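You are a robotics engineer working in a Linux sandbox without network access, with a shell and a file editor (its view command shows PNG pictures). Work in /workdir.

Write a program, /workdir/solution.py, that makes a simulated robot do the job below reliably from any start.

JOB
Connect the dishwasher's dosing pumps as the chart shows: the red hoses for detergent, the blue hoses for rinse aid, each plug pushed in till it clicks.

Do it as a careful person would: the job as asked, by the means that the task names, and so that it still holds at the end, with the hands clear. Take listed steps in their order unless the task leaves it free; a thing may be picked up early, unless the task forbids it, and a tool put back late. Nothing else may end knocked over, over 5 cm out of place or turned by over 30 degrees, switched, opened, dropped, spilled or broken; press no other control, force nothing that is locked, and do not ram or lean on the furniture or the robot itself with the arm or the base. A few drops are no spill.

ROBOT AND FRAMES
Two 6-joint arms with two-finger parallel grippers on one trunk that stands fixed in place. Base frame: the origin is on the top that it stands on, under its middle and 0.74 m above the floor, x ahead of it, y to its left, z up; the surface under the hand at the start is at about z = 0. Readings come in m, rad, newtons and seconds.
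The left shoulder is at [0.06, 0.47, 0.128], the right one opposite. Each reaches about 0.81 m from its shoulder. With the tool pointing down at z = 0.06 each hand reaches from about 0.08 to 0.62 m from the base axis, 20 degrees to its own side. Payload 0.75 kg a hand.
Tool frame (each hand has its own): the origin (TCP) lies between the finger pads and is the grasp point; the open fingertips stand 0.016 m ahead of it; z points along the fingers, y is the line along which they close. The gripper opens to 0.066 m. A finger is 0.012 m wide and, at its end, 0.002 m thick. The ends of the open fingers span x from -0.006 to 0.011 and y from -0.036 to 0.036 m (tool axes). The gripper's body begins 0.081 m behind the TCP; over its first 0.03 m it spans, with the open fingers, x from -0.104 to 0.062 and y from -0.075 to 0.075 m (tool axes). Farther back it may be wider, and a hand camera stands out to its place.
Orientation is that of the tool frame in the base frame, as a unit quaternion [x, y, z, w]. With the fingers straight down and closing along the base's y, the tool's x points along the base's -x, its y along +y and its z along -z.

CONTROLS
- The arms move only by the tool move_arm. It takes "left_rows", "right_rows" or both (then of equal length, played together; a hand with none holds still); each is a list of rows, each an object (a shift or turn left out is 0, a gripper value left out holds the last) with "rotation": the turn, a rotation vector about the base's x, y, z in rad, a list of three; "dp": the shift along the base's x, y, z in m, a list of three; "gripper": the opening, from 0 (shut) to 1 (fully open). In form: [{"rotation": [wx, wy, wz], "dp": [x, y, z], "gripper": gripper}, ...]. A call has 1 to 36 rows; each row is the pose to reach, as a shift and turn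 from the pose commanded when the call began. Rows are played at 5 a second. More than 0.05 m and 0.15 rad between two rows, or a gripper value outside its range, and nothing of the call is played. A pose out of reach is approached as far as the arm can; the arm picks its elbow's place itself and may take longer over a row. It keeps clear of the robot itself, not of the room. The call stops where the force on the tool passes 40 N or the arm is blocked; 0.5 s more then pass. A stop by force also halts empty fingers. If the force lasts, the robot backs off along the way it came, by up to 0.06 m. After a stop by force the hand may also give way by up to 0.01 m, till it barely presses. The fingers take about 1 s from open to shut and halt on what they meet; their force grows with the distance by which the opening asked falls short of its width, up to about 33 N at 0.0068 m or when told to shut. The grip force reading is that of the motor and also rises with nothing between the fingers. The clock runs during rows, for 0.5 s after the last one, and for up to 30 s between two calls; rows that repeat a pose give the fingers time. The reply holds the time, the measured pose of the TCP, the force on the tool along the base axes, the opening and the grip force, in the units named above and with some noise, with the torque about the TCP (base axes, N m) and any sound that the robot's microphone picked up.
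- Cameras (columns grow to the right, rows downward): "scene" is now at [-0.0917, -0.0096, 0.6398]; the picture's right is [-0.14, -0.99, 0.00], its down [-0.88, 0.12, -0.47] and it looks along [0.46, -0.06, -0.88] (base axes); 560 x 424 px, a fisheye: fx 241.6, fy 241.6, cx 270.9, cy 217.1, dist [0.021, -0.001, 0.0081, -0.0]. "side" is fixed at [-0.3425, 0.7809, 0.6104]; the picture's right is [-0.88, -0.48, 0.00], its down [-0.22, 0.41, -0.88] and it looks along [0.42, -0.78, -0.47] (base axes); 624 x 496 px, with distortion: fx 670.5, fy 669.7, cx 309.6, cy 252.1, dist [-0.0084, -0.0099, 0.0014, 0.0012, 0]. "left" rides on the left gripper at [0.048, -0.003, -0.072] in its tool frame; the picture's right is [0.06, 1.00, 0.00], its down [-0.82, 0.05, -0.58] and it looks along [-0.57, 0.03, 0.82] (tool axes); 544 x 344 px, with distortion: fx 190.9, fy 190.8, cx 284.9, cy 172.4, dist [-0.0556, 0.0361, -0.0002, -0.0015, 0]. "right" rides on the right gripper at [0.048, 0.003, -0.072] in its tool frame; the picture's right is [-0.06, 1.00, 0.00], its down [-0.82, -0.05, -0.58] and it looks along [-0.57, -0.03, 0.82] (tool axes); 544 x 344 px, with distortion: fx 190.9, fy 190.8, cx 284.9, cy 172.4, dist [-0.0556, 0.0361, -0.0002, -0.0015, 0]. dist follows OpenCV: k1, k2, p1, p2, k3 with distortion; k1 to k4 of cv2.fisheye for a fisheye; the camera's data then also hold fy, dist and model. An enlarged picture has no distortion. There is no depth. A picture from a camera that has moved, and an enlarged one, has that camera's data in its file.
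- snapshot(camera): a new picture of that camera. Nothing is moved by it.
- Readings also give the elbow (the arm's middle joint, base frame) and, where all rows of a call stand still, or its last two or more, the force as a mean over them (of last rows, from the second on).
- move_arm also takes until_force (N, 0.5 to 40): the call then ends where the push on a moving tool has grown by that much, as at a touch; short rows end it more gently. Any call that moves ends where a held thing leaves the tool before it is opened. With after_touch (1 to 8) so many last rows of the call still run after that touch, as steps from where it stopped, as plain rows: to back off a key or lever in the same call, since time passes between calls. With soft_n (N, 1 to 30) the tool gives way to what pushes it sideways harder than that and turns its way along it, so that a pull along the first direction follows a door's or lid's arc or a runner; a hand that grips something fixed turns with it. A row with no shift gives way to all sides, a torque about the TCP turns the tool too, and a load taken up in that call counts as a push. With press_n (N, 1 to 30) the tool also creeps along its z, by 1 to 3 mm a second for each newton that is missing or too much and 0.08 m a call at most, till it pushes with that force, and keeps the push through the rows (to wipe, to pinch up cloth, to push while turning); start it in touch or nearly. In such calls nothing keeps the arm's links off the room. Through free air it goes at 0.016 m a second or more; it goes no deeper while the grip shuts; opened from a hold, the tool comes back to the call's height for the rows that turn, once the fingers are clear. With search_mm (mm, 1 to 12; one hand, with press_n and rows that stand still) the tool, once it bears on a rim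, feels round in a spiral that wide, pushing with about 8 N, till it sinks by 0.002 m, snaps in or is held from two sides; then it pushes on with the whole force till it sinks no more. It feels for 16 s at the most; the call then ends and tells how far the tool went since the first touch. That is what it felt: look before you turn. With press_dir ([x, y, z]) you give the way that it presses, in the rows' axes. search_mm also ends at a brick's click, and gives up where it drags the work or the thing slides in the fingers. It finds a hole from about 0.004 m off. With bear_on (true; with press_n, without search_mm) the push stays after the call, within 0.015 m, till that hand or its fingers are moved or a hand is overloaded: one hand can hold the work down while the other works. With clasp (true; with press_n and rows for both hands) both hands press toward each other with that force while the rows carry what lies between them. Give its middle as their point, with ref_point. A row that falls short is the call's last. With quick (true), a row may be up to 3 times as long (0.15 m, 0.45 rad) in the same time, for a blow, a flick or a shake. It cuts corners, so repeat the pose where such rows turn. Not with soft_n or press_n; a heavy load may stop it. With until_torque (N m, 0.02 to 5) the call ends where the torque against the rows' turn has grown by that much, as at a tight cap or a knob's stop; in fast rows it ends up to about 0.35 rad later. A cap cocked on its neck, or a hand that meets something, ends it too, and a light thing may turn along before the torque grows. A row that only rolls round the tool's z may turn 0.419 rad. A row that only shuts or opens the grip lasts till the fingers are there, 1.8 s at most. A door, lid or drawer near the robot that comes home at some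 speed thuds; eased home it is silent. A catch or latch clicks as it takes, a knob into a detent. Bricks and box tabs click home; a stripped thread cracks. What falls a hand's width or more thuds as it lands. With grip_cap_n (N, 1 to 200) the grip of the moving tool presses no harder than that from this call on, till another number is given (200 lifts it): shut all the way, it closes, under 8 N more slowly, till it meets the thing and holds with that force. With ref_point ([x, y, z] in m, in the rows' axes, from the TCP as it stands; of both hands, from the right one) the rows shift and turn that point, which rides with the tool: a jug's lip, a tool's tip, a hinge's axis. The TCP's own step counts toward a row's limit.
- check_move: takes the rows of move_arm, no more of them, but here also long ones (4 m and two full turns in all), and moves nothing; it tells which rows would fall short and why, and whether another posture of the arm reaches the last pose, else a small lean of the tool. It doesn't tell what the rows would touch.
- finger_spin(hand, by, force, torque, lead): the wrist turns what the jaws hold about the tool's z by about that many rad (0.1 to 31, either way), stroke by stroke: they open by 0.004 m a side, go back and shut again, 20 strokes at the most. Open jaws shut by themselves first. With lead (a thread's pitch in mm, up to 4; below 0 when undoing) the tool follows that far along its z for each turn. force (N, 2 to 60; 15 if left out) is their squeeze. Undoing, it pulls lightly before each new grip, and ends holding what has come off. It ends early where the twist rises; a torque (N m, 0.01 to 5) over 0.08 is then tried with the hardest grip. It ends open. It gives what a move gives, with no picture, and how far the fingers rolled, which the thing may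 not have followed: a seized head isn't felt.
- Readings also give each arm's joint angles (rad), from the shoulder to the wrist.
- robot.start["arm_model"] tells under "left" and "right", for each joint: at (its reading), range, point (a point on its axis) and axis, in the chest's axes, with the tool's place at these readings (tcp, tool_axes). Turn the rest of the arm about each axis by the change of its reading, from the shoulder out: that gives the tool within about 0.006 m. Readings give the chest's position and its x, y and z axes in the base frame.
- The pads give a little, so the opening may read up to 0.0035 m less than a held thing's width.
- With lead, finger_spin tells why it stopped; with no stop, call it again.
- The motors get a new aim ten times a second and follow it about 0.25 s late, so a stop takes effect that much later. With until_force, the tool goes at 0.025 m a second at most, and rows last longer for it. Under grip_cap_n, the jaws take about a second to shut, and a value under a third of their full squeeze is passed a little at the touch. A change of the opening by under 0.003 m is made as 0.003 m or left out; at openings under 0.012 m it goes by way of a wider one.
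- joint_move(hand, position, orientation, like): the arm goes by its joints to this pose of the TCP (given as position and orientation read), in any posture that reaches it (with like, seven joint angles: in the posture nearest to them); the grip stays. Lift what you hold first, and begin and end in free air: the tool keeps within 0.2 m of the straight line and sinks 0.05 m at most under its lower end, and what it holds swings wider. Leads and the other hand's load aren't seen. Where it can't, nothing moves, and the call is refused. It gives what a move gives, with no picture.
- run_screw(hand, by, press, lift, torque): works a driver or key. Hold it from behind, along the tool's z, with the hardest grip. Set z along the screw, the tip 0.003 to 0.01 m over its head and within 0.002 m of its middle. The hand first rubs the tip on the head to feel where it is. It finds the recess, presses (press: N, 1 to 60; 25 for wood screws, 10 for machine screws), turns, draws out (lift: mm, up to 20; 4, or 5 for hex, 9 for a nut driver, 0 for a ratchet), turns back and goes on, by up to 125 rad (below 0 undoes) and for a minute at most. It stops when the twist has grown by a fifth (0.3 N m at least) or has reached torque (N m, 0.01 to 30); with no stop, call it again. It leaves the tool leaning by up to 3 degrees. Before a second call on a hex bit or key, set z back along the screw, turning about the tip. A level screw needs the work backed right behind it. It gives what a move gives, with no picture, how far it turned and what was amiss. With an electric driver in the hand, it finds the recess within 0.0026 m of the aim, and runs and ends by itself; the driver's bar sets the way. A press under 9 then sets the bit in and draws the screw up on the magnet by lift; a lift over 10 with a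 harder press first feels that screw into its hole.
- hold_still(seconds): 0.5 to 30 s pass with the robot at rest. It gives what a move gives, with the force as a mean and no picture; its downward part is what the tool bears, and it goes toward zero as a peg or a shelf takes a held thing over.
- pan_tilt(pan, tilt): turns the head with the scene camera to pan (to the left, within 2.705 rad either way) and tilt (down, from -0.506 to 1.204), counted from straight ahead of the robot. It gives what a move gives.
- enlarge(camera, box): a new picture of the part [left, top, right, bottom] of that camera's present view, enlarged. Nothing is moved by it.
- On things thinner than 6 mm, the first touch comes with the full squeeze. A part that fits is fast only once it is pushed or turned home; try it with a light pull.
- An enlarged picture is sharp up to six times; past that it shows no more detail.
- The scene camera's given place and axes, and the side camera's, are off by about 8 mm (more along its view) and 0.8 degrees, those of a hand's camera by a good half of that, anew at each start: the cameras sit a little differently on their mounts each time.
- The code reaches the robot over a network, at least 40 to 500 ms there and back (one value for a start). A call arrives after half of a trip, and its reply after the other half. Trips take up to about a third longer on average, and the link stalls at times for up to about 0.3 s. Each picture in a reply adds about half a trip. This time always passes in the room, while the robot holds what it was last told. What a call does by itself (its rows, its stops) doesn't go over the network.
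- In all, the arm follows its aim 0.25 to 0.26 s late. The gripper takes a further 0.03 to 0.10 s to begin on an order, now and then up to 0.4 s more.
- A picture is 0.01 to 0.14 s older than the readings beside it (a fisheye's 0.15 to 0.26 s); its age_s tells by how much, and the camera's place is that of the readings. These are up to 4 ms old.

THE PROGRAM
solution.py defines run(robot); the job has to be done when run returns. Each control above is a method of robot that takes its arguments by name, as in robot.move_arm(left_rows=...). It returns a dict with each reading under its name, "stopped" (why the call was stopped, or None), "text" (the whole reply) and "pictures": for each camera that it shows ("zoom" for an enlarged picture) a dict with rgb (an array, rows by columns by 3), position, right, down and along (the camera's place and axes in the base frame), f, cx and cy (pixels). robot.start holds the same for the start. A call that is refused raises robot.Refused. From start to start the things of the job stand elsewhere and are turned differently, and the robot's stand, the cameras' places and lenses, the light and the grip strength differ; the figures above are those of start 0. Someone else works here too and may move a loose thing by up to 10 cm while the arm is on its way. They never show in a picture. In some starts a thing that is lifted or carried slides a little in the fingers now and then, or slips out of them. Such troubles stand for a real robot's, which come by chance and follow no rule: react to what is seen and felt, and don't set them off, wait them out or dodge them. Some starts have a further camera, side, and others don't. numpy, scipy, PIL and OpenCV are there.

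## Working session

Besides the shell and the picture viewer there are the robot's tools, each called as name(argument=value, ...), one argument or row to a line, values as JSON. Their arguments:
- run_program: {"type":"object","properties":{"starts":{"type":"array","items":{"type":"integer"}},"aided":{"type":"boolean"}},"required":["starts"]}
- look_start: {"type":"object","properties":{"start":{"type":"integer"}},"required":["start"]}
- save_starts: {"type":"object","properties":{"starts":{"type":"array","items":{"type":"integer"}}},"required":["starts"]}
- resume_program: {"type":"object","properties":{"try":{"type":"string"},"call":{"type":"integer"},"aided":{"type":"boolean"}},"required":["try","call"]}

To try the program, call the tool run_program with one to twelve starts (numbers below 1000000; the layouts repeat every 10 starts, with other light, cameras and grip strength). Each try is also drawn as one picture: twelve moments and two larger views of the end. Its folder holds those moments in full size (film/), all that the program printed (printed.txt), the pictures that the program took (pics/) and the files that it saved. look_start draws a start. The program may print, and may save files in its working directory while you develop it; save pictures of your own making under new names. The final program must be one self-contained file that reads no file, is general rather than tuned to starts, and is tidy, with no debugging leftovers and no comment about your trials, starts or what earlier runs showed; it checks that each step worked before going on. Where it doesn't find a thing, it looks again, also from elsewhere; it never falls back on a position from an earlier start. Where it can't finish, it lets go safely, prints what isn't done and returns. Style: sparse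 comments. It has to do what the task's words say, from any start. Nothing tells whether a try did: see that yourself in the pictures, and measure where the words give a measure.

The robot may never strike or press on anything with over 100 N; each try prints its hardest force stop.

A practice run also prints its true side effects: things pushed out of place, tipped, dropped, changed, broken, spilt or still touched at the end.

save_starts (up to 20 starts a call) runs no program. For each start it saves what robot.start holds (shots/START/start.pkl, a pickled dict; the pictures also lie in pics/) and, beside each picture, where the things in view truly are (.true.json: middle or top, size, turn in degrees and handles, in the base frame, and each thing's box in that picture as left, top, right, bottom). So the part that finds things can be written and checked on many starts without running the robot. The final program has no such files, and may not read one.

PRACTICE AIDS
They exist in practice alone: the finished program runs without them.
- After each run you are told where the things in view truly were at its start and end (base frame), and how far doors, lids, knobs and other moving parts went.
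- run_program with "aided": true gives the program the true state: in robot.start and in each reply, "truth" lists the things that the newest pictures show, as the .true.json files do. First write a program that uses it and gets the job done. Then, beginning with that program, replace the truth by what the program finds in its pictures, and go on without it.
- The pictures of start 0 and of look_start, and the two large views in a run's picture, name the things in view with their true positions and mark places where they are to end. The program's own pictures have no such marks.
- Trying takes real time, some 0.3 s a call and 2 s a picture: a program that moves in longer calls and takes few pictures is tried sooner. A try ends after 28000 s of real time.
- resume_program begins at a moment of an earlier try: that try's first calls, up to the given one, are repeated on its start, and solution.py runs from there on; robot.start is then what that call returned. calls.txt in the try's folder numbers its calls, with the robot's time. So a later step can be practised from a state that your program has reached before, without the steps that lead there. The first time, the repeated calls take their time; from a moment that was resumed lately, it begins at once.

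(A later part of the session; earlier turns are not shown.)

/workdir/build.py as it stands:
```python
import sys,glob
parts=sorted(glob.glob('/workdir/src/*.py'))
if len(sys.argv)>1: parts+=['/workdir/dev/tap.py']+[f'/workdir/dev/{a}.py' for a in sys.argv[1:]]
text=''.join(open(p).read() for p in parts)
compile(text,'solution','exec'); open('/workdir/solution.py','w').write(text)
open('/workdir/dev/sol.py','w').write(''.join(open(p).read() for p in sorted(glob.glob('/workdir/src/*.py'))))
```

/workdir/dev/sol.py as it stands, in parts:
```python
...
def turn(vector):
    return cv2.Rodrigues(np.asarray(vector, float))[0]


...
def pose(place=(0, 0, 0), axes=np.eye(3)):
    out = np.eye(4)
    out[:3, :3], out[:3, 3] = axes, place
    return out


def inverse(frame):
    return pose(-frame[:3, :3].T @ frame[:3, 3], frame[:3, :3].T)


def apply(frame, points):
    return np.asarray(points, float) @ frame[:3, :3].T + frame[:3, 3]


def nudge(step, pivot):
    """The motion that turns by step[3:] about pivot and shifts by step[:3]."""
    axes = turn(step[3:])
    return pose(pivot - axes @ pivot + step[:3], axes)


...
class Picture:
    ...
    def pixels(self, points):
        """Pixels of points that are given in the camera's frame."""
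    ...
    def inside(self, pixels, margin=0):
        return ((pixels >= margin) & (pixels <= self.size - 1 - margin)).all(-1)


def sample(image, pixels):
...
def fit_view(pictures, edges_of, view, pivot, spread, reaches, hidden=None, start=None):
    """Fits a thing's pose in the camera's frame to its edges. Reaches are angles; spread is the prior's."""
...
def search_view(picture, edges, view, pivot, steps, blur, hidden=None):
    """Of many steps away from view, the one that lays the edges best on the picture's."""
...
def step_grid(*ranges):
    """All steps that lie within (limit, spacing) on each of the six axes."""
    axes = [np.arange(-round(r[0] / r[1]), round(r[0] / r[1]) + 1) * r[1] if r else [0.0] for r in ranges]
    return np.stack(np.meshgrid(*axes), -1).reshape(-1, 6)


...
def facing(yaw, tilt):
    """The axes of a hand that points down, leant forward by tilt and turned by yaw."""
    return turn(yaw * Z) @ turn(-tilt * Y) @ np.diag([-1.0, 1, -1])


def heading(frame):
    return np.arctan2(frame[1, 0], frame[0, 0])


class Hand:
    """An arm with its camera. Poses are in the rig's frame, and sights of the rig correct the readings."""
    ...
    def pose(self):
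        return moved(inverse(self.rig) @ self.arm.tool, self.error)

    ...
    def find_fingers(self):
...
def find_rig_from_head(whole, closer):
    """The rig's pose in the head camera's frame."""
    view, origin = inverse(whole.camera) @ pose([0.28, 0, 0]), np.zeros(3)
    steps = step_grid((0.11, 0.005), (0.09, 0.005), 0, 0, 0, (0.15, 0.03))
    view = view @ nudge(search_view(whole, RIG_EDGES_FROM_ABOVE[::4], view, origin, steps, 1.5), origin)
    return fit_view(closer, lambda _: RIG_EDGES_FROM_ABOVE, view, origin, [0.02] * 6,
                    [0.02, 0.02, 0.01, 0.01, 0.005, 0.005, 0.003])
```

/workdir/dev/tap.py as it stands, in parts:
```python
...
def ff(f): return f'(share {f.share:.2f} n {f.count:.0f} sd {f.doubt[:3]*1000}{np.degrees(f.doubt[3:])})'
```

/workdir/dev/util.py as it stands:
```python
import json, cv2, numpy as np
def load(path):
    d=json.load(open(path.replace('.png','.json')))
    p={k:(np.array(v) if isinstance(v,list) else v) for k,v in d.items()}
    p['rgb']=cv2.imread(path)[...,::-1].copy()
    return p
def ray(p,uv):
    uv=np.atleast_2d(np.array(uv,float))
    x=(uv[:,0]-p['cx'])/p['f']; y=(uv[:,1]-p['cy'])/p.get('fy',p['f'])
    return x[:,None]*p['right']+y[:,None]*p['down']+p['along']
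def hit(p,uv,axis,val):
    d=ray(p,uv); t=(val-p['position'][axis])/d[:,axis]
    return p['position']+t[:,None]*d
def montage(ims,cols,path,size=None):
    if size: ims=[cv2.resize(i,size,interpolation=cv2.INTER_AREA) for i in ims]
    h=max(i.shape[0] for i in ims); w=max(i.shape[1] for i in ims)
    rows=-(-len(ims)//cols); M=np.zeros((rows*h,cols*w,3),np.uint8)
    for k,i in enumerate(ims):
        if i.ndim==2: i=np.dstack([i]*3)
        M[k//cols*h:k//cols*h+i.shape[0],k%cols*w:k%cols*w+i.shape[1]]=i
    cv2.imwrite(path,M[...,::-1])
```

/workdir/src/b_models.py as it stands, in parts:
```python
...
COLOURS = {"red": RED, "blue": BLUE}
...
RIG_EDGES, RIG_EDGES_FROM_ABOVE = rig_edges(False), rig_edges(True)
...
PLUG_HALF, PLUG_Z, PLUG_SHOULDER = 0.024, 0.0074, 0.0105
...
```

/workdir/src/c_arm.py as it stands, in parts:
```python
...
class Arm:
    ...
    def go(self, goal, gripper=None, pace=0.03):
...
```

run_program(
  starts=[0],
  aided=true,
)

```text
start 0: the program ran to its end; ended at 54 s after 64 calls; force stops 0; side effects: none; picture: runs/013_start0/film.png
truly, at the start (base frame, m): red hose middle [0.1, 0.283, 0.004]; red hose plug middle [0.201, 0.345, 0.007], turned -76.0 degrees; red hose plug middle [0.219, 0.275, 0.007], turned -76.0 degrees; red hose middle [0.081, 0.16, 0.004]; red hose plug middle [0.199, 0.17, 0.007], turned -103.0 degrees; red hose plug middle [0.183, 0.1, 0.007], turned -103.0 degrees; blue hose middle [0.122, -0.278, 0.004]; blue hose plug middle [0.24, -0.293, 0.007], turned -115.0 degrees; blue hose plug middle [0.209, -0.359, 0.007], turned -115.0 degrees; blue hose middle [0.134, 0.043, 0.004]; blue hose plug middle [0.25, 0.07, 0.007], turned -94.0 degrees; blue hose plug middle [0.244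, -0.001, 0.007], turned -94.0 degrees
truly, at the end (base frame, m): red hose middle [0.1, 0.283, 0.004]; red hose plug middle [0.201, 0.345, 0.007], turned -76.0 degrees; red hose plug middle [0.219, 0.275, 0.007], turned -76.0 degrees; red hose middle [0.167, 0.142, 0.015]; red hose plug middle [0.29, 0.165, 0.04], turned -90.0 degrees; red hose plug middle [0.266, 0.082, 0.008], turned -101.0 degrees; blue hose middle [0.122, -0.278, 0.004]; blue hose plug middle [0.24, -0.293, 0.007], turned -115.0 degrees; blue hose plug middle [0.209, -0.359, 0.007], turned -115.0 degrees; blue hose middle [0.134, 0.042, 0.004]; blue hose plug middle [0.25, 0.069, 0.007], turned -95.0 degrees; blue hose plug middle [0.244, -0.001, 0.007], turned -94.0 degrees
0.73 n 194 sd [0.2 0.  0.1][0.5 0.3 0.1]) hand [ 1.1  0.4 -0.2][ 0.2 -0.  -0. ]
width 0.0137
held [1.3 0.1 0.7][ 0.1  0.1 -0.1] (share 0.90 n 51 sd [0.3 0.1 0.2][0.5 0.4 0.2])
a err [ 9.3  7.1  1.   9.9  4.4 16.9] (share 0.72 n 126 sd [0.4 0.3 0.4][0.1 0.4 0.2]) held [1.4 0.2 0.7][ 0.1  0.6 -0.2] (share 0.79 n 53 sd [0.5 0.1 0.3][0.5 0.6 0.2]) tip [-30.4  -1.9  -2.2]
b err [ 7.7  7.6  1.2  7.9 10.9 15.8] (share 0.60 n 105 sd [0.4 0.2 0.2][0.1 0.3 0.2]) held [1.3 0.2 0.7][ 0.1  0.5 -0.2] (share 0.84 n 56 sd [0.5 0.1 0.3][0.5 0.6 0.2]) tip [-12.3  -0.9   1.2]
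[-1.7  0.1  0.4] -> [ 0.4 -1.5  0.9] F[-5.2 10.9  1.8] -> [ 1.7 -0.1  0. ] F[ -3.7 -11.5   3.8] [ 1.7 -0.   0.1] [-10.4  -2.2   1.2]
[-2.2 -0.1  0.1] -> [ 0.5 -1.2  2.4] F[-5.1  7.9  1. ] -> [ 2.9 -0.   0.9] F[-7.4 10.7  1.8] [ 4.3 -0.   0.9] [-9.7 13.3  2.7]
[7.5 0.3 1. ] off [ 3.2  0.3  0.1  6.8  0.1 -2.3] [-9.4  9.7 -0.8] [-15.7  17.3 -22.1  -7.5   0.7   3.8] None False [([0.283, 0.165, 0.04], -89.0, 90)]
[8.1 0.3 1.1] off [ 3.7  0.2  0.1  3.4 -2.4  3. ] [-10.1   2.2  -0.9] [-24.1  15.2 -22.5 -11.2  -0.8  -0.7] None False [([0.284, 0.165, 0.04], -89.0, 90)]
[9.  0.4 1. ] off [ 4.6  0.4  0.   4.4 -2.4 -0.9] [-14.2   3.6  -1.4] [-30.6  13.7 -23.7 -15.3  -0.1   2.4] None False [([0.285, 0.165, 0.04], -89.0, 90)]
[9.4 0.6 1.1] off [ 5.   0.4  0.1  2.9 -2.4  4.9] [-17.5   3.6  -0.7] [-39.1  11.9 -24.  -20.5  -2.7  -2.1] None False [([0.285, 0.165, 0.04], -89.0, 90)]
[10.4  0.3  1.4] off [ 6.   0.2  0.4  0.9 -2.5  4.4] [-22.1   5.1  -1.7] [-45.5  10.8 -24.2 -25.4  -2.7  -3.5] None False [([0.286, 0.165, 0.04], -89.0, 90)]
[14.5  0.3  1.6] off [10.1  0.4  0.6  0.  -2.5 -0. ] [-20.1   5.3  -3.9] [-42.    9.3 -23.3 -29.2   3.9   6.8] None False [([0.29, 0.165, 0.04], -89.0, 89)]
[14.5  0.4  1.6] off [10.1  0.4  0.6 -4.9 -2.5  2.8] [-26.2   2.8   1.2] [-50.1  11.8 -28.5 -32.2   8.3  -0.5] None False [([0.29, 0.165, 0.04], -89.0, 89)]
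[14.5  0.4  1.4] off [10.2  0.5  0.6 -2.   1.9 -0.5] [-32.3  11.4  -1. ] [-56.1  13.9 -31.2 -43.3  11.1   6.5] None False [([0.29, 0.165, 0.04], -89.0, 89)]
['stopped', 'text', 't', 'chest position', 'chest axes', 'head pan, tilt', 'truth', 'pictures'] ['chest position: [0.0001, -0.0, 0.1278]', 'chest axes: [[1.0, 0.0, 0.0], [0.0, 1.0, 0.0], [0.0, 0.0, 1.0]]', 'head pan, tilt: [-0.002, 1.1]']
d err [ 8.9  7.2  0.4  9.4 13.8 16.6] (share 0.62 n 101 sd [0.3 0.1 0.1][0.1 0.2 0.1]) held [1.2 0.1 0.7][ 0.1  0.9 -0.3] (share 0.84 n 55 sd [0.5 0.1 0.3][0.5 0.6 0.2]) tip [14.8  0.   0.1]
```

```bash
cd /workdir; head -12 runs/013_start0/printed.txt
```

```text
fingers (share 0.79 n 172 sd [0.2 0.3 0.2][0.2 0.1 0.1])
rig [300.3  23.1   7.4][ 0.6 -0.7  0.2] (share 0.77 n 1286 sd [0.1 0.  0.1][0. 0. 0.]) 1.046367883682251
look (share 0.69 n 333 sd [0.3 0.2 0.2][0.1 0.1 0.1]) [ 7.9  7.3  0.8 11.8 10.6 17.3]
look (share 0.78 n 177 sd [0.4 0.6 0.7][0.1 0.4 0.3]) [ 8.8  7.6  2.9 12.8 19.   7.7]
plug [-102.   151.5    9.4][  0.1   0.1 -13.4] (share 0.73 n 194 sd [0.2 0.  0.2][0.5 0.4 0.1]) hand [-18.    0.6 -28. ][-0.1  0.5  0.2]
plug [-101.8  151.7    8.9][  0.1   0.2 -13.5] (share 0.68 n 180 sd [0.2 0.  0.1][0.5 0.3 0.1]) hand [-3.9  1.5 -8.9][-0.1  0.5  0. ]
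plug [-101.6  151.8    8.6][  0.1   0.3 -13.5] (share 0.73 n 194 sd [0.2 0.  0.1][0.5 0.3 0.1]) hand [ 1.1  0.4 -0.2][ 0.2 -0.  -0. ]
width 0.0137
held [1.3 0.1 0.7][ 0.1  0.1 -0.1] (share 0.90 n 51 sd [0.3 0.1 0.2][0.5 0.4 0.2])
a err [ 9.3  7.1  1.   9.9  4.4 16.9] (share 0.72 n 126 sd [0.4 0.3 0.4][0.1 0.4 0.2]) held [1.4 0.2 0.7][ 0.1  0.6 -0.2] (share 0.79 n 53 sd [0.5 0.1 0.3][0.5 0.6 0.2]) tip [-30.4  -1.9  -2.2]
b err [ 7.7  7.6  1.2  7.9 10.9 15.8] (share 0.60 n 105 sd [0.4 0.2 0.2][0.1 0.3 0.2]) held [1.3 0.2 0.7][ 0.1  0.5 -0.2] (share 0.84 n 56 sd [0.5 0.1 0.3][0.5 0.6 0.2]) tip [-12.3  -0.9   1.2]
[-1.7  0.1  0.4] -> [ 0.4 -1.5  0.9] F[-5.2 10.9  1.8] -> [ 1.7 -0.1  0. ] F[ -3.7 -11.5   3.8] [ 1.7 -0.   0.1] [-10.4  -2.2   1.2]
```

```bash
cd /workdir; python3 - <<'E'
import sys,pickle
L=pickle.load(open('runs/013_start0/log.pkl','rb'))
for n,kw,r in L[-14:]:
    print(n,[l for l in r['text'].split('\n') if not l.startswith(('left_','right_','chest','head'))],[k for k in r if not k.startswith(('left','right','chest','head'))])
E
ls -la --time-style=full-iso runs/009_start*/printed.txt runs/009_start*/calls.txt; wc -l runs/009_start*/calls.txt; tail -12 runs/013_start0/calls.txt; ls runs/013_start0
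```

```text
move_arm ['t: 42.3', "left joints allow a turn about the tool's z of: [4.712, -1.222]"] ['stopped', 'text', 't', 'truth']
move_arm ['t: 43.5', "left joints allow a turn about the tool's z of: [4.712, -1.222]"] ['stopped', 'text', 't', 'truth']
move_arm ['t: 44.7', "left joints allow a turn about the tool's z of: [4.712, -1.222]"] ['stopped', 'text', 't', 'truth']
move_arm ['t: 45.9', "left joints allow a turn about the tool's z of: [4.712, -1.222]"] ['stopped', 'text', 't', 'truth']
move_arm ['t: 47.1', "left joints allow a turn about the tool's z of: [4.712, -1.222]"] ['stopped', 'text', 't', 'truth']
move_arm ['t: 48.4', "left joints allow a turn about the tool's z of: [4.712, -1.222]", 'heard: snap'] ['stopped', 'text', 't', 'heard', 'truth']
move_arm ['t: 49.5', "left joints allow a turn about the tool's z of: [4.712, -1.222]"] ['stopped', 'text', 't', 'truth']
move_arm ['t: 50.7', "left joints allow a turn about the tool's z of: [4.712, -1.222]"] ['stopped', 'text', 't', 'truth']
snapshot ['taken'] ['stopped', 'text', 'taken', 'truth']
enlarge ['2.80 times; it has an f, cx and cy of its own'] ['stopped', 'text', '2.80 times; it has an f, cx and cy of its own', 'truth']
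enlarge ['4.68 times; it has an f, cx and cy of its own'] ['stopped', 'text', '4.68 times; it has an f, cx and cy of its own', 'truth']
move_arm ['t: 52.7', "left joints allow a turn about the tool's z of: [4.712, -1.222]"] ['stopped', 'text', 't', 'truth']
move_arm ['t: 53.9', "left joints allow a turn about the tool's z of: [4.712, -1.396]"] ['stopped', 'text', 't', 'truth']
snapshot ['taken'] ['stopped', 'text', 'taken', 'truth']
-rw-r--r-- 1 agent agent 1647 1970-01-01 00:00:00.000000000 +0000 runs/009_start0/calls.txt
-rw-r--r-- 1 agent agent    0 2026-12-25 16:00:46.243262138 +0000 runs/009_start0/printed.txt
-rw-r--r-- 1 agent agent 1650 1970-01-01 00:00:00.000000000 +0000 runs/009_start13/calls.txt
-rw-r--r-- 1 agent agent    0 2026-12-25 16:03:10.553571746 +0000 runs/009_start13/printed.txt
-rw-r--r-- 1 agent agent 1647 1970-01-01 00:00:00.000000000 +0000 runs/009_start17/calls.txt
-rw-r--r-- 1 agent agent    0 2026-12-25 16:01:05.226466325 +0000 runs/009_start17/printed.txt
-rw-r--r-- 1 agent agent 1648 1970-01-01 00:00:00.000000000 +0000 runs/009_start26/calls.txt
-rw-r--r-- 1 agent agent    0 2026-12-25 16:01:07.103819788 +0000 runs/009_start26/printed.txt
-rw-r--r-- 1 agent agent 1648 1970-01-01 00:00:00.000000000 +0000 runs/009_start35/calls.txt
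-rw-r--r-- 1 agent agent    0 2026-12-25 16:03:05.645863957 +0000 runs/009_start35/printed.txt
-rw-r--r-- 1 agent agent 1648 1970-01-01 00:00:00.000000000 +0000 runs/009_start8/calls.txt
-rw-r--r-- 1 agent agent    0 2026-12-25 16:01:06.187031352 +0000 runs/009_start8/printed.txt
  89 runs/009_start0/calls.txt
  89 runs/009_start13/calls.txt
  89 runs/009_start17/calls.txt
  89 runs/009_start26/calls.txt
  89 runs/009_start35/calls.txt
  89 runs/009_start8/calls.txt
 534 total
53 44.7 s move_arm
54 45.9 s move_arm
55 47.1 s move_arm
56 48.4 s move_arm
57 49.5 s move_arm
58 50.7 s move_arm
59 50.8 s snapshot
60 51.0 s enlarge
61 51.1 s enlarge
62 52.7 s move_arm
63 53.9 s move_arm
64 54.0 s snapshot
calls.txt
film
film.png
log.pkl
ov_a.png
ov_b.png
ov_d.png
pics
printed.txt
solution.py
```

```bash
cd /workdir; ls runs/003_start5/pics | tr '\n' ' '; cat runs/003_start5/solution.py | tail -20; cat > dev/s1.py <<'E'
import sys,pickle,glob; sys.path.insert(0,'dev')
from sol import *
from util import load,montage
def top(p,z=0.005,s=0.002):
    x,y=np.meshgrid(np.arange(0.34,-0.16,-s),np.arange(0.5,-0.5,-s),indexing='ij')
    px=p.pixels(apply(inverse(p.camera),np.dstack([x,y,x*0+z])))
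    return sample(p.rgb,px)*p.inside(px)[...,None]
ims=[]
for s in range(10):
    fs=sorted(glob.glob(f'runs/003_start{s}/pics/*_zoom.png')); ps=[Picture(load(f)) for f in fs]
    im=top(Picture(load(sorted(glob.glob(f'runs/003_start{s}/pics/*_scene.png'))[-1])))
    for p in ps:
        t=top(p); im=np.where(t.sum(-1,keepdims=True)>0,t,im)
    ims.append(im.astype('u1'))
montage(ims,3,'pics/a.png')
E
python3 dev/s1.py
```

```text
000_left.json 000_left.png 000_right.json 000_right.png 000_scene.json 000_scene.png 000_side.json 000_side.png 003_scene.json 003_scene.png 004_zoom.json 004_zoom.png 005_zoom.json 005_zoom.png 006_zoom.json 006_zoom.png 007_zoom.json 007_zoom.png import numpy as np
def run(robot):
    s=robot.start
    dl=np.array([0.2,0.42,0.32])-s['left_position']; dr=np.array([0.2,-0.42,0.32])-s['right_position']
    rows=[{'dp':list(dl*i/10)} for i in range(1,11)]
    rows2=[{'dp':list(dr*i/10)} for i in range(1,11)]
    r=robot.move_arm(left_rows=rows,right_rows=rows2)
    r=robot.pan_tilt(pan=0,tilt=1.0)
    r=robot.snapshot(camera='scene')
    r=robot.enlarge(camera='scene',box=[190,80,350,240])
    r=robot.enlarge(camera='scene',box=[130,160,240,270])
    r=robot.enlarge(camera='scene',box=[215,160,325,270])
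    r=robot.enlarge(camera='scene',box=[300,160,410,270])
```

View /workdir/pics/a.png

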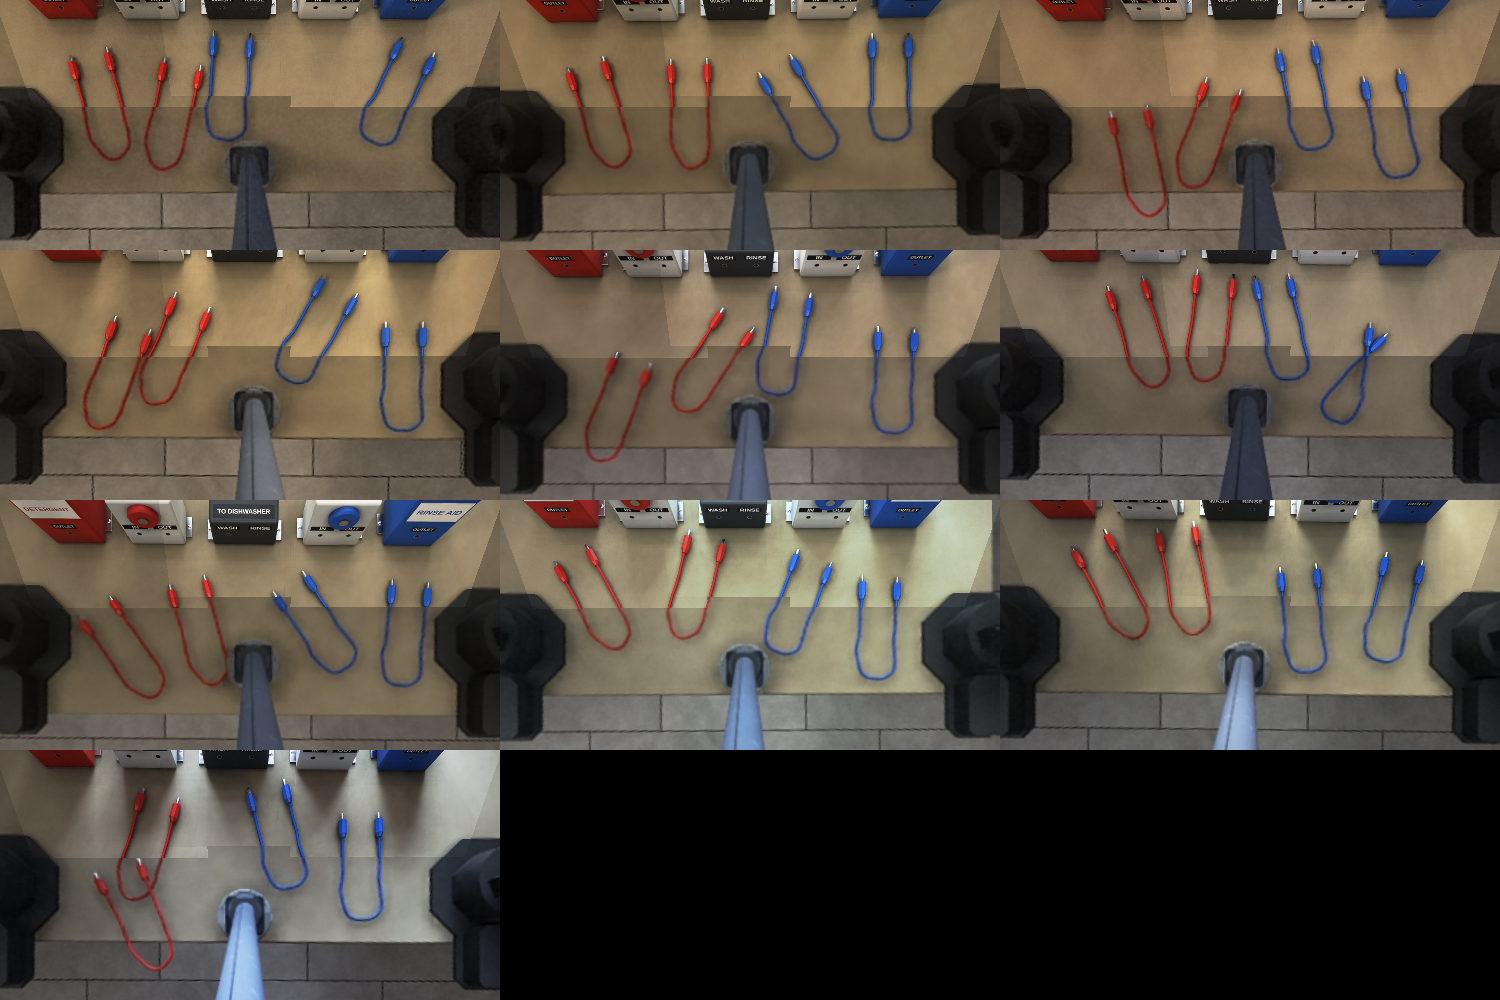

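```bash
cd /workdir; cat > src/e_scene.py <<'E'


def find_rig_from_head(whole, closer):
    """The rig's pose in the head camera's frame."""
    view, origin = inverse(whole.camera) @ pose([0.28, 0, 0]), np.zeros(3)
    steps = step_grid((0.11, 0.005), (0.09, 0.005), 0, 0, 0, (0.15, 0.03))
    view = view @ nudge(search_view(whole, RIG_EDGES_FROM_ABOVE[::4], view, origin, steps, 1.5), origin)
    return fit_view(closer, lambda _: RIG_EDGES_FROM_ABOVE, view, origin, [0.02] * 6,
                    [0.02, 0.02, 0.01, 0.01, 0.005, 0.005, 0.003])


def tint(rgb, colour):
    """How surely each pixel has the hoses' colour, from 0 to 1."""
    red, green, blue = np.moveaxis(np.log(rgb + 8), -1, 0)
    lead = red - np.maximum(green, blue) - 0.4 if colour == "red" else blue - red - 0.35
    return np.float32(np.clip(lead / 0.35, 0, 1))


class Plan:
    """The top in front of the rig as seen from above, a cell to each millimetre."""

    CORNER, SHAPE = np.array([-0.44, -0.5]), (470, 1000)

    def __init__(self, pictures, view):
        self.view = view
        cells = np.dstack([*np.indices(self.SHAPE), np.full(self.SHAPE, 1000 * PLUG_Z)])
        places = apply(view, cells / 1000 + [*self.CORNER, 0])
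        self.rgb = np.zeros(self.SHAPE + (3,), np.float32)
        for picture in pictures:
            pixels = picture.pixels(places)
            self.rgb = np.where(picture.inside(pixels)[..., None], sample(picture.smooth, pixels), self.rgb)
        self.tints = {colour: tint(self.rgb, colour) for colour in COLOURS}

    def at(self, image, places):
        return sample(image, 1000 * (np.asarray(places)[..., :2] - self.CORNER)[..., ::-1])

    def flattened(self, place):
        """Where a raised point shows on the plan."""
        eye = inverse(self.view)[:3, 3]
        return eye + (place - eye) * (eye[2] - PLUG_Z) / (eye[2] - place[2])

    def plugs(self, colour, most):
        """Lying plugs as (likeness, pose), the likeliest first."""
        image = self.tints[colour] * (np.arange(self.SHAPE[0]) / 1000 + self.CORNER[0] < -0.002)[:, None]
        across, along = np.meshgrid(np.arange(-36, 37), np.arange(-36, 37))
        yaws, scores = np.radians(np.arange(0, 360, 6)), []
        for yaw in yaws:
            x, y = along * np.cos(yaw) + across * np.sin(yaw), abs(across * np.cos(yaw) - along * np.sin(yaw))
            half = np.interp(x, [-34, -25, -24, -16], [2.5, 2.5, 4, 7])
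            parts = ((0.45, (x > -22) & (x < 9) & (y < half) & (y > 3)), (0.2, (abs(x + 7) < 16) & (y <= 3)),
                     (0.35, (x > -34) & (x < -23) & (y < half)), (-0.35, (x > 13) & (x < 21) & (y < 7)),
                     (-0.5, (x > -30) & (x < 13) & (y > half + 2.5) & (y < half + 6)))
            scores.append(cv2.filter2D(image, -1, np.float32(sum(w * part / part.sum() for w, part in parts))))
        best, which, found = np.max(scores, 0), np.argmax(scores, 0), []
        while len(found) < most and best.max() > 0.6:
            cell = np.unravel_index(best.argmax(), best.shape)
            yaw = yaws[which[cell]]
            found.append((best[cell], pose([*(np.array(cell) / 1000 + self.CORNER), PLUG_Z], turn(yaw * Z))))
            ends = [np.round(cell + k * np.array([np.cos(yaw), np.sin(yaw)])).astype(int)[::-1] for k in (-22, 12)]
            cv2.line(best, *map(tuple, ends), 0, 17)
        return found

    def trace(self, colour, plug, others):
        """For each other plug, the cost and the course of the best hose from this plug to it."""
        image = cv2.GaussianBlur(self.tints[colour], (0, 0), 1.5)
        rears = [self.flattened(apply(p, -PLUG_HALF * X))[:2] for p in [plug] + others]
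        courses, yaws, costs = np.array([rears[:1]]), np.array([heading(plug) + np.pi]), np.zeros(1)
        bends, best = np.linspace(-0.4, 0.4, 9), [(np.inf, None)] * len(others)
        for length in np.arange(0.005, 1.15 * HOSE_LENGTH, 0.005):
            yaws = (yaws[:, None] + bends).ravel()
            heads = np.repeat(courses[:, -1], len(bends), 0) + 0.005 * np.column_stack([np.cos(yaws), np.sin(yaws)])
            costs = (costs[:, None] + 4 * bends**2).ravel() + np.clip(1 - self.at(image, heads) / 0.85, 0, 1)
            order = np.argsort(costs)
            cells = np.round(np.column_stack([heads / 0.002, yaws % (2 * np.pi) / 0.2])[order]) @ [1e6, 1e3, 1]
            keep = order[np.sort(np.unique(cells, return_index=True)[1])[:2500]]
            courses = np.concatenate([courses[keep // len(bends)], heads[keep, None]], 1)
            yaws, costs = yaws[keep], costs[keep]
            for i, other in enumerate(others):
                total = (costs + ((courses[:, -1] - rears[i + 1])**2).sum(1) / 0.004**2
                         + 10 * (1 - np.cos(yaws - heading(other))) + ((length - HOSE_LENGTH) / 0.012)**2)
                if total.min() < best[i][0]:
                    best[i] = total.min(), courses[total.argmin()]
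        return best
E
sed -i 's/^PLUG_HALF, PLUG_Z, PLUG_SHOULDER = .*/PLUG_HALF, PLUG_Z, HOSE_LENGTH = 0.024, 0.0074, 0.35/' src/b_models.py
cat > dev/e4.py <<'E'
def run(robot):
    H,R=Hand(robot,'left'),Hand(robot,'right')
    H.go(pose([0.2,0.47,0.3],facing(0,0))); R.go(pose([0.2,-0.47,0.3],facing(0,0))); robot.pan_tilt(pan=0,tilt=1.15)
    robot.snapshot(camera='scene')
    for b in ([100,110,290,300],[250,110,440,300]): robot.enlarge(camera='scene',box=b)
    for h in (H,R): print(ff(h.find_fingers()),end='')
E
python3 build.py e4
```

```text
(no output)
```

run_program(
  starts=[20,21,22,23,24,25,36,37,28,29],
)

```text
start 20: the program ran to its end; ended at 11 s after 10 calls; force stops 0; side effects: none; picture: runs/014_start20/film.png
truly, at the start (base frame, m): red hose middle [0.1, 0.283, 0.004]; red hose plug middle [0.201, 0.345, 0.007], turned -76.0 degrees; red hose plug middle [0.218, 0.275, 0.007], turned -76.0 degrees; red hose middle [0.081, 0.16, 0.004]; red hose plug middle [0.199, 0.17, 0.007], turned -103.0 degrees; red hose plug middle [0.183, 0.1, 0.007], turned -103.0 degrees; blue hose middle [0.122, -0.278, 0.004]; blue hose plug middle [0.24, -0.293, 0.007], turned -115.0 degrees; blue hose plug middle [0.209, -0.359, 0.007], turned -115.0 degrees; blue hose middle [0.134, 0.043, 0.004]; blue hose plug middle [0.25, 0.071, 0.007], turned -94.0 degrees; blue hose plug middle [0.244, -0.001, 0.007], turned -94.0 degrees
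truly, at the end (base frame, m): red hose middle [0.1, 0.283, 0.004]; red hose plug middle [0.201, 0.345, 0.007], turned -76.0 degrees; red hose plug middle [0.218, 0.275, 0.007], turned -76.0 degrees; red hose middle [0.081, 0.16, 0.004]; red hose plug middle [0.199, 0.17, 0.007], turned -103.0 degrees; red hose plug middle [0.183, 0.1, 0.007], turned -103.0 degrees; blue hose middle [0.122, -0.278, 0.004]; blue hose plug middle [0.24, -0.293, 0.007], turned -115.0 degrees; blue hose plug middle [0.209, -0.359, 0.007], turned -115.0 degrees; blue hose middle [0.134, 0.043, 0.004]; blue hose plug middle [0.25, 0.071, 0.007], turned -94.0 degrees; blue hose plug middle [0.244, -0.001, 0.007], turned -94.0 degrees
(share 0.80 n 161 sd [0.2 0.3 0.2][0.2 0.1 0.1])(share 0.82 n 176 sd [0.2 0.3 0.2][0.2 0.1 0.1])

start 21: the program ran to its end; ended at 13 s after 10 calls; force stops 0; side effects: none; picture: runs/014_start21/film.png
truly, at the start (base frame, m): red hose middle [0.086, 0.285, 0.004]; red hose plug middle [0.184, 0.352, 0.007], turned -73.0 degrees; red hose plug middle [0.205, 0.283, 0.007], turned -73.0 degrees; red hose middle [0.084, 0.116, 0.004]; red hose plug middle [0.197, 0.154, 0.007], turned -89.0 degrees; red hose plug middle [0.198, 0.082, 0.007], turned -89.0 degrees; blue hose middle [0.129, -0.284, 0.004]; blue hose plug middle [0.242, -0.247, 0.007], turned -90.0 degrees; blue hose plug middle [0.243, -0.319, 0.007], turned -90.0 degrees; blue hose middle [0.09, -0.118, 0.004]; blue hose plug middle [0.171, -0.031, 0.007], turned -60.0 degrees; blue hose plug middle [0.207, -0.094, 0.007], turned -60.0 degrees
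truly, at the end (base frame, m): red hose middle [0.086, 0.285, 0.004]; red hose plug middle [0.184, 0.352, 0.007], turned -73.0 degrees; red hose plug middle [0.205, 0.283, 0.007], turned -73.0 degrees; red hose middle [0.084, 0.116, 0.004]; red hose plug middle [0.197, 0.154, 0.007], turned -89.0 degrees; red hose plug middle [0.198, 0.082, 0.007], turned -89.0 degrees; blue hose middle [0.129, -0.284, 0.004]; blue hose plug middle [0.242, -0.247, 0.007], turned -90.0 degrees; blue hose plug middle [0.243, -0.319, 0.007], turned -90.0 degrees; blue hose middle [0.09, -0.118, 0.004]; blue hose plug middle [0.171, -0.031, 0.007], turned -60.0 degrees; blue hose plug middle [0.207, -0.094, 0.007], turned -60.0 degrees
(share 0.85 n 176 sd [0.1 0.4 0.1][0.2 0.1 0.1])(share 0.83 n 187 sd [0.2 0.3 0.2][0.2 0.1 0.1])

start 22: the program ran to its end; ended at 9 s after 10 calls; force stops 0; side effects: none; picture: runs/014_start22/film.png
truly, at the start (base frame, m): red hose middle [-0.013, 0.224, 0.004]; red hose plug middle [0.091, 0.282, 0.007], turned -79.0 degrees; red hose plug middle [0.106, 0.211, 0.007], turned -79.0 degrees; red hose middle [0.041, 0.108, 0.004]; red hose plug middle [0.16, 0.104, 0.007], turned -110.0 degrees; red hose plug middle [0.136, 0.036, 0.007], turned -110.0 degrees; blue hose middle [0.056, -0.276, 0.004]; blue hose plug middle [0.159, -0.218, 0.007], turned -78.0 degrees; blue hose plug middle [0.174, -0.288, 0.007], turned -78.0 degrees; blue hose middle [0.112, -0.107, 0.004]; blue hose plug middle [0.216, -0.049, 0.007], turned -79.0 degrees; blue hose plug middle [0.23, -0.119, 0.007], turned -79.0 degrees
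truly, at the end (base frame, m): red hose middle [-0.013, 0.224, 0.004]; red hose plug middle [0.091, 0.282, 0.007], turned -79.0 degrees; red hose plug middle [0.106, 0.211, 0.007], turned -79.0 degrees; red hose middle [0.041, 0.108, 0.004]; red hose plug middle [0.16, 0.104, 0.007], turned -110.0 degrees; red hose plug middle [0.136, 0.036, 0.007], turned -110.0 degrees; blue hose middle [0.056, -0.276, 0.004]; blue hose plug middle [0.159, -0.218, 0.007], turned -78.0 degrees; blue hose plug middle [0.174, -0.288, 0.007], turned -78.0 degrees; blue hose middle [0.112, -0.107, 0.004]; blue hose plug middle [0.216, -0.049, 0.007], turned -79.0 degrees; blue hose plug middle [0.23, -0.119, 0.007], turned -79.0 degrees
(share 0.78 n 159 sd [0.1 0.3 0.1][0.1 0.1 0.1])(share 0.75 n 154 sd [0.2 0.3 0.2][0.2 0.1 0.1])

start 23: the program ran to its end; ended at 10 s after 10 calls; force stops 0; side effects: none; picture: runs/014_start23/film.png
truly, at the start (base frame, m): red hose middle [0.05, 0.284, 0.004]; red hose plug middle [0.168, 0.277, 0.007], turned -110.0 degrees; red hose plug middle [0.143, 0.21, 0.007], turned -110.0 degrees; red hose middle [0.097, 0.172, 0.004]; red hose plug middle [0.215, 0.162, 0.007], turned -113.0 degrees; red hose plug middle [0.187, 0.095, 0.007], turned -113.0 degrees; blue hose middle [0.046, -0.292, 0.004]; blue hose plug middle [0.159, -0.255, 0.007], turned -90.0 degrees; blue hose plug middle [0.159, -0.327, 0.007], turned -90.0 degrees; blue hose middle [0.135, -0.101, 0.004]; blue hose plug middle [0.252, -0.126, 0.007], turned -120.0 degrees; blue hose plug middle [0.216, -0.188, 0.007], turned -120.0 degrees
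truly, at the end (base frame, m): red hose middle [0.05, 0.284, 0.004]; red hose plug middle [0.168, 0.277, 0.007], turned -110.0 degrees; red hose plug middle [0.143, 0.21, 0.007], turned -110.0 degrees; red hose middle [0.097, 0.172, 0.004]; red hose plug middle [0.215, 0.162, 0.007], turned -113.0 degrees; red hose plug middle [0.187, 0.095, 0.007], turned -113.0 degrees; blue hose middle [0.046, -0.292, 0.004]; blue hose plug middle [0.159, -0.255, 0.007], turned -90.0 degrees; blue hose plug middle [0.159, -0.327, 0.007], turned -90.0 degrees; blue hose middle [0.135, -0.101, 0.004]; blue hose plug middle [0.252, -0.126, 0.007], turned -120.0 degrees; blue hose plug middle [0.216, -0.188, 0.007], turned -120.0 degrees
(share 0.74 n 148 sd [0.1 0.3 0.2][0.2 0.1 0.1])(share 0.76 n 141 sd [0.2 0.4 0.2][0.2 0.1 0.1])

start 24: the program ran to its end; ended at 9 s after 10 calls; force stops 0; side effects: none; picture: runs/014_start24/film.png
truly, at the start (base frame, m): red hose middle [0.005, 0.281, 0.004]; red hose plug middle [0.124, 0.274, 0.007], turned -111.0 degrees; red hose plug middle [0.098, 0.207, 0.007], turned -111.0 degrees; red hose middle [0.1, 0.099, 0.004]; red hose plug middle [0.214, 0.067, 0.007], turned -123.0 degrees; red hose plug middle [0.175, 0.007, 0.007], turned -123.0 degrees; blue hose middle [0.059, -0.285, 0.004]; blue hose plug middle [0.173, -0.253, 0.007], turned -92.0 degrees; blue hose plug middle [0.171, -0.325, 0.007], turned -92.0 degrees; blue hose middle [0.136, -0.059, 0.004]; blue hose plug middle [0.254, -0.045, 0.007], turned -101.0 degrees; blue hose plug middle [0.24, -0.116, 0.007], turned -101.0 degrees
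truly, at the end (base frame, m): red hose middle [0.005, 0.281, 0.004]; red hose plug middle [0.124, 0.274, 0.007], turned -111.0 degrees; red hose plug middle [0.098, 0.207, 0.007], turned -111.0 degrees; red hose middle [0.1, 0.099, 0.004]; red hose plug middle [0.214, 0.067, 0.007], turned -123.0 degrees; red hose plug middle [0.175, 0.007, 0.007], turned -123.0 degrees; blue hose middle [0.059, -0.285, 0.004]; blue hose plug middle [0.173, -0.253, 0.007], turned -92.0 degrees; blue hose plug middle [0.171, -0.325, 0.007], turned -92.0 degrees; blue hose middle [0.136, -0.059, 0.004]; blue hose plug middle [0.254, -0.045, 0.007], turned -101.0 degrees; blue hose plug middle [0.24, -0.116, 0.007], turned -101.0 degrees
(share 0.82 n 153 sd [0.1 0.3 0.1][0.2 0.1 0.1])(share 0.81 n 178 sd [0.2 0.3 0.2][0.2 0.1 0.1])

start 25: the program ran to its end; ended at 11 s after 10 calls; force stops 0; side effects: none; picture: runs/014_start25/film.png
truly, at the start (base frame, m): red hose middle [0.128, 0.206, 0.004]; red hose plug middle [0.225, 0.274, 0.007], turned -73.0 degrees; red hose plug middle [0.247, 0.205, 0.007], turned -73.0 degrees; red hose middle [0.143, 0.081, 0.004]; red hose plug middle [0.259, 0.105, 0.007], turned -96.0 degrees; red hose plug middle [0.252, 0.033, 0.007], turned -96.0 degrees; blue hose middle [0.053, -0.204, 0.006]; blue hose plug middle [0.159, -0.24, 0.01], turned 84.0 degrees; blue hose plug middle [0.143, -0.26, 0.01], turned 42.0 degrees; blue hose middle [0.141, -0.073, 0.004]; blue hose plug middle [0.249, -0.016, 0.007], turned -77.0 degrees; blue hose plug middle [0.254, -0.083, 0.007], turned -76.0 degrees
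truly, at the end (base frame, m): red hose middle [0.128, 0.206, 0.004]; red hose plug middle [0.225, 0.274, 0.007], turned -73.0 degrees; red hose plug middle [0.247, 0.205, 0.007], turned -73.0 degrees; red hose middle [0.143, 0.081, 0.004]; red hose plug middle [0.259, 0.105, 0.007], turned -96.0 degrees; red hose plug middle [0.252, 0.033, 0.007], turned -96.0 degrees; blue hose middle [0.053, -0.204, 0.006]; blue hose plug middle [0.159, -0.24, 0.01], turned 84.0 degrees; blue hose plug middle [0.143, -0.26, 0.01], turned 42.0 degrees; blue hose middle [0.141, -0.073, 0.004]; blue hose plug middle [0.249, -0.016, 0.007], turned -77.0 degrees; blue hose plug middle [0.254, -0.083, 0.007], turned -76.0 degrees
(share 0.86 n 166 sd [0.1 0.3 0.1][0.2 0.1 0.1])(share 0.79 n 175 sd [0.2 0.3 0.2][0.2 0.1 0.1])

start 36: the program ran to its end; ended at 9 s after 10 calls; force stops 0; side effects: none; picture: runs/014_start36/film.png
truly, at the start (base frame, m): red hose middle [0.009, 0.241, 0.004]; red hose plug middle [0.081, 0.336, 0.007], turned -55.0 degrees; red hose plug middle [0.123, 0.277, 0.007], turned -55.0 degrees; red hose middle [0.044, 0.098, 0.004]; red hose plug middle [0.143, 0.164, 0.007], turned -74.0 degrees; red hose plug middle [0.163, 0.094, 0.007], turned -74.0 degrees; blue hose middle [0.04, -0.304, 0.004]; blue hose plug middle [0.156, -0.277, 0.007], turned -94.0 degrees; blue hose plug middle [0.151, -0.348, 0.007], turned -94.0 degrees; blue hose middle [0.062, -0.146, 0.004]; blue hose plug middle [0.134, -0.051, 0.007], turned -55.0 degrees; blue hose plug middle [0.175, -0.11, 0.007], turned -55.0 degrees
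truly, at the end (base frame, m): red hose middle [0.009, 0.241, 0.004]; red hose plug middle [0.081, 0.336, 0.007], turned -55.0 degrees; red hose plug middle [0.123, 0.277, 0.007], turned -55.0 degrees; red hose middle [0.044, 0.098, 0.004]; red hose plug middle [0.143, 0.164, 0.007], turned -74.0 degrees; red hose plug middle [0.163, 0.094, 0.007], turned -74.0 degrees; blue hose middle [0.04, -0.304, 0.004]; blue hose plug middle [0.156, -0.277, 0.007], turned -94.0 degrees; blue hose plug middle [0.151, -0.348, 0.007], turned -94.0 degrees; blue hose middle [0.062, -0.146, 0.004]; blue hose plug middle [0.134, -0.051, 0.007], turned -55.0 degrees; blue hose plug middle [0.175, -0.11, 0.007], turned -55.0 degrees
(share 0.83 n 191 sd [0.2 0.3 0.2][0.1 0.1 0.1])(share 0.82 n 195 sd [0.2 0.3 0.2][0.2 0.1 0.1])

start 37: the program ran to its end; ended at 11 s after 10 calls; force stops 0; side effects: none; picture: runs/014_start37/film.png
truly, at the start (base frame, m): red hose middle [0.124, 0.293, 0.004]; red hose plug middle [0.208, 0.377, 0.007], turned -62.0 degrees; red hose plug middle [0.241, 0.313, 0.007], turned -62.0 degrees; red hose middle [0.151, 0.112, 0.004]; red hose plug middle [0.269, 0.118, 0.007], turned -105.0 degrees; red hose plug middle [0.251, 0.049, 0.007], turned -105.0 degrees; blue hose middle [0.06, -0.273, 0.004]; blue hose plug middle [0.175, -0.241, 0.007], turned -92.0 degrees; blue hose plug middle [0.172, -0.313, 0.007], turned -92.0 degrees; blue hose middle [0.112, -0.095, 0.004]; blue hose plug middle [0.231, -0.102, 0.007], turned -111.0 degrees; blue hose plug middle [0.204, -0.169, 0.007], turned -111.0 degrees
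truly, at the end (base frame, m): red hose middle [0.124, 0.293, 0.004]; red hose plug middle [0.208, 0.377, 0.007], turned -62.0 degrees; red hose plug middle [0.241, 0.313, 0.007], turned -62.0 degrees; red hose middle [0.151, 0.112, 0.004]; red hose plug middle [0.269, 0.118, 0.007], turned -105.0 degrees; red hose plug middle [0.251, 0.049, 0.007], turned -105.0 degrees; blue hose middle [0.06, -0.273, 0.004]; blue hose plug middle [0.175, -0.241, 0.007], turned -92.0 degrees; blue hose plug middle [0.172, -0.313, 0.007], turned -92.0 degrees; blue hose middle [0.112, -0.095, 0.004]; blue hose plug middle [0.231, -0.102, 0.007], turned -111.0 degrees; blue hose plug middle [0.204, -0.169, 0.007], turned -111.0 degrees
(share 0.83 n 186 sd [0.2 0.4 0.2][0.2 0.1 0.1])(share 0.77 n 168 sd [0.2 0.3 0.2][0.2 0.1 0.1])

start 28: the program ran to its end; ended at 9 s after 10 calls; force stops 0; side effects: none; picture: runs/014_start28/film.png
truly, at the start (base frame, m): red hose middle [0.138, 0.248, 0.004]; red hose plug middle [0.221, 0.333, 0.007], turned -62.0 degrees; red hose plug middle [0.255, 0.27, 0.007], turned -62.0 degrees; red hose middle [0.153, 0.115, 0.004]; red hose plug middle [0.257, 0.172, 0.007], turned -79.0 degrees; red hose plug middle [0.271, 0.101, 0.007], turned -79.0 degrees; blue hose middle [0.098, -0.284, 0.004]; blue hose plug middle [0.216, -0.272, 0.007], turned -102.0 degrees; blue hose plug middle [0.201, -0.343, 0.007], turned -102.0 degrees; blue hose middle [0.075, -0.117, 0.004]; blue hose plug middle [0.183, -0.068, 0.007], turned -83.0 degrees; blue hose plug middle [0.191, -0.14, 0.007], turned -83.0 degrees
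truly, at the end (base frame, m): red hose middle [0.138, 0.248, 0.004]; red hose plug middle [0.221, 0.333, 0.007], turned -62.0 degrees; red hose plug middle [0.255, 0.27, 0.007], turned -62.0 degrees; red hose middle [0.153, 0.115, 0.004]; red hose plug middle [0.257, 0.172, 0.007], turned -79.0 degrees; red hose plug middle [0.271, 0.101, 0.007], turned -79.0 degrees; blue hose middle [0.098, -0.284, 0.004]; blue hose plug middle [0.216, -0.272, 0.007], turned -102.0 degrees; blue hose plug middle [0.201, -0.343, 0.007], turned -102.0 degrees; blue hose middle [0.075, -0.117, 0.004]; blue hose plug middle [0.183, -0.068, 0.007], turned -83.0 degrees; blue hose plug middle [0.191, -0.14, 0.007], turned -83.0 degrees
(share 0.85 n 169 sd [0.1 0.3 0.1][0.2 0.1 0.1])(share 0.78 n 164 sd [0.2 0.3 0.1][0.2 0.1 0.1])

start 29: the program ran to its end; ended at 9 s after 10 calls; force stops 0; side effects: none; picture: runs/014_start29/film.png
truly, at the start (base frame, m): red hose middle [-0.023, 0.198, 0.004]; red hose plug middle [0.067, 0.284, 0.007], turned -62.0 degrees; red hose plug middle [0.095, 0.202, 0.008], turned -66.0 degrees; red hose middle [0.117, 0.205, 0.004]; red hose plug middle [0.236, 0.208, 0.007], turned -106.0 degrees; red hose plug middle [0.216, 0.139, 0.007], turned -106.0 degrees; blue hose middle [0.075, -0.23, 0.004]; blue hose plug middle [0.187, -0.19, 0.007], turned -88.0 degrees; blue hose plug middle [0.189, -0.262, 0.007], turned -88.0 degrees; blue hose middle [0.135, -0.072, 0.004]; blue hose plug middle [0.236, -0.009, 0.007], turned -76.0 degrees; blue hose plug middle [0.254, -0.079, 0.007], turned -76.0 degrees
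truly, at the end (base frame, m): red hose middle [-0.023, 0.198, 0.004]; red hose plug middle [0.067, 0.284, 0.007], turned -62.0 degrees; red hose plug middle [0.095, 0.202, 0.008], turned -66.0 degrees; red hose middle [0.117, 0.205, 0.004]; red hose plug middle [0.236, 0.208, 0.007], turned -106.0 degrees; red hose plug middle [0.216, 0.139, 0.007], turned -106.0 degrees; blue hose middle [0.075, -0.23, 0.004]; blue hose plug middle [0.187, -0.19, 0.007], turned -88.0 degrees; blue hose plug middle [0.189, -0.262, 0.007], turned -88.0 degrees; blue hose middle [0.135, -0.072, 0.004]; blue hose plug middle [0.236, -0.009, 0.007], turned -76.0 degrees; blue hose plug middle [0.254, -0.079, 0.007], turned -76.0 degrees
(share 0.80 n 176 sd [0.2 0.3 0.2][0.2 0.1 0.1])(share 0.86 n 188 sd [0.2 0.4 0.2][0.2 0.1 0.1])
```

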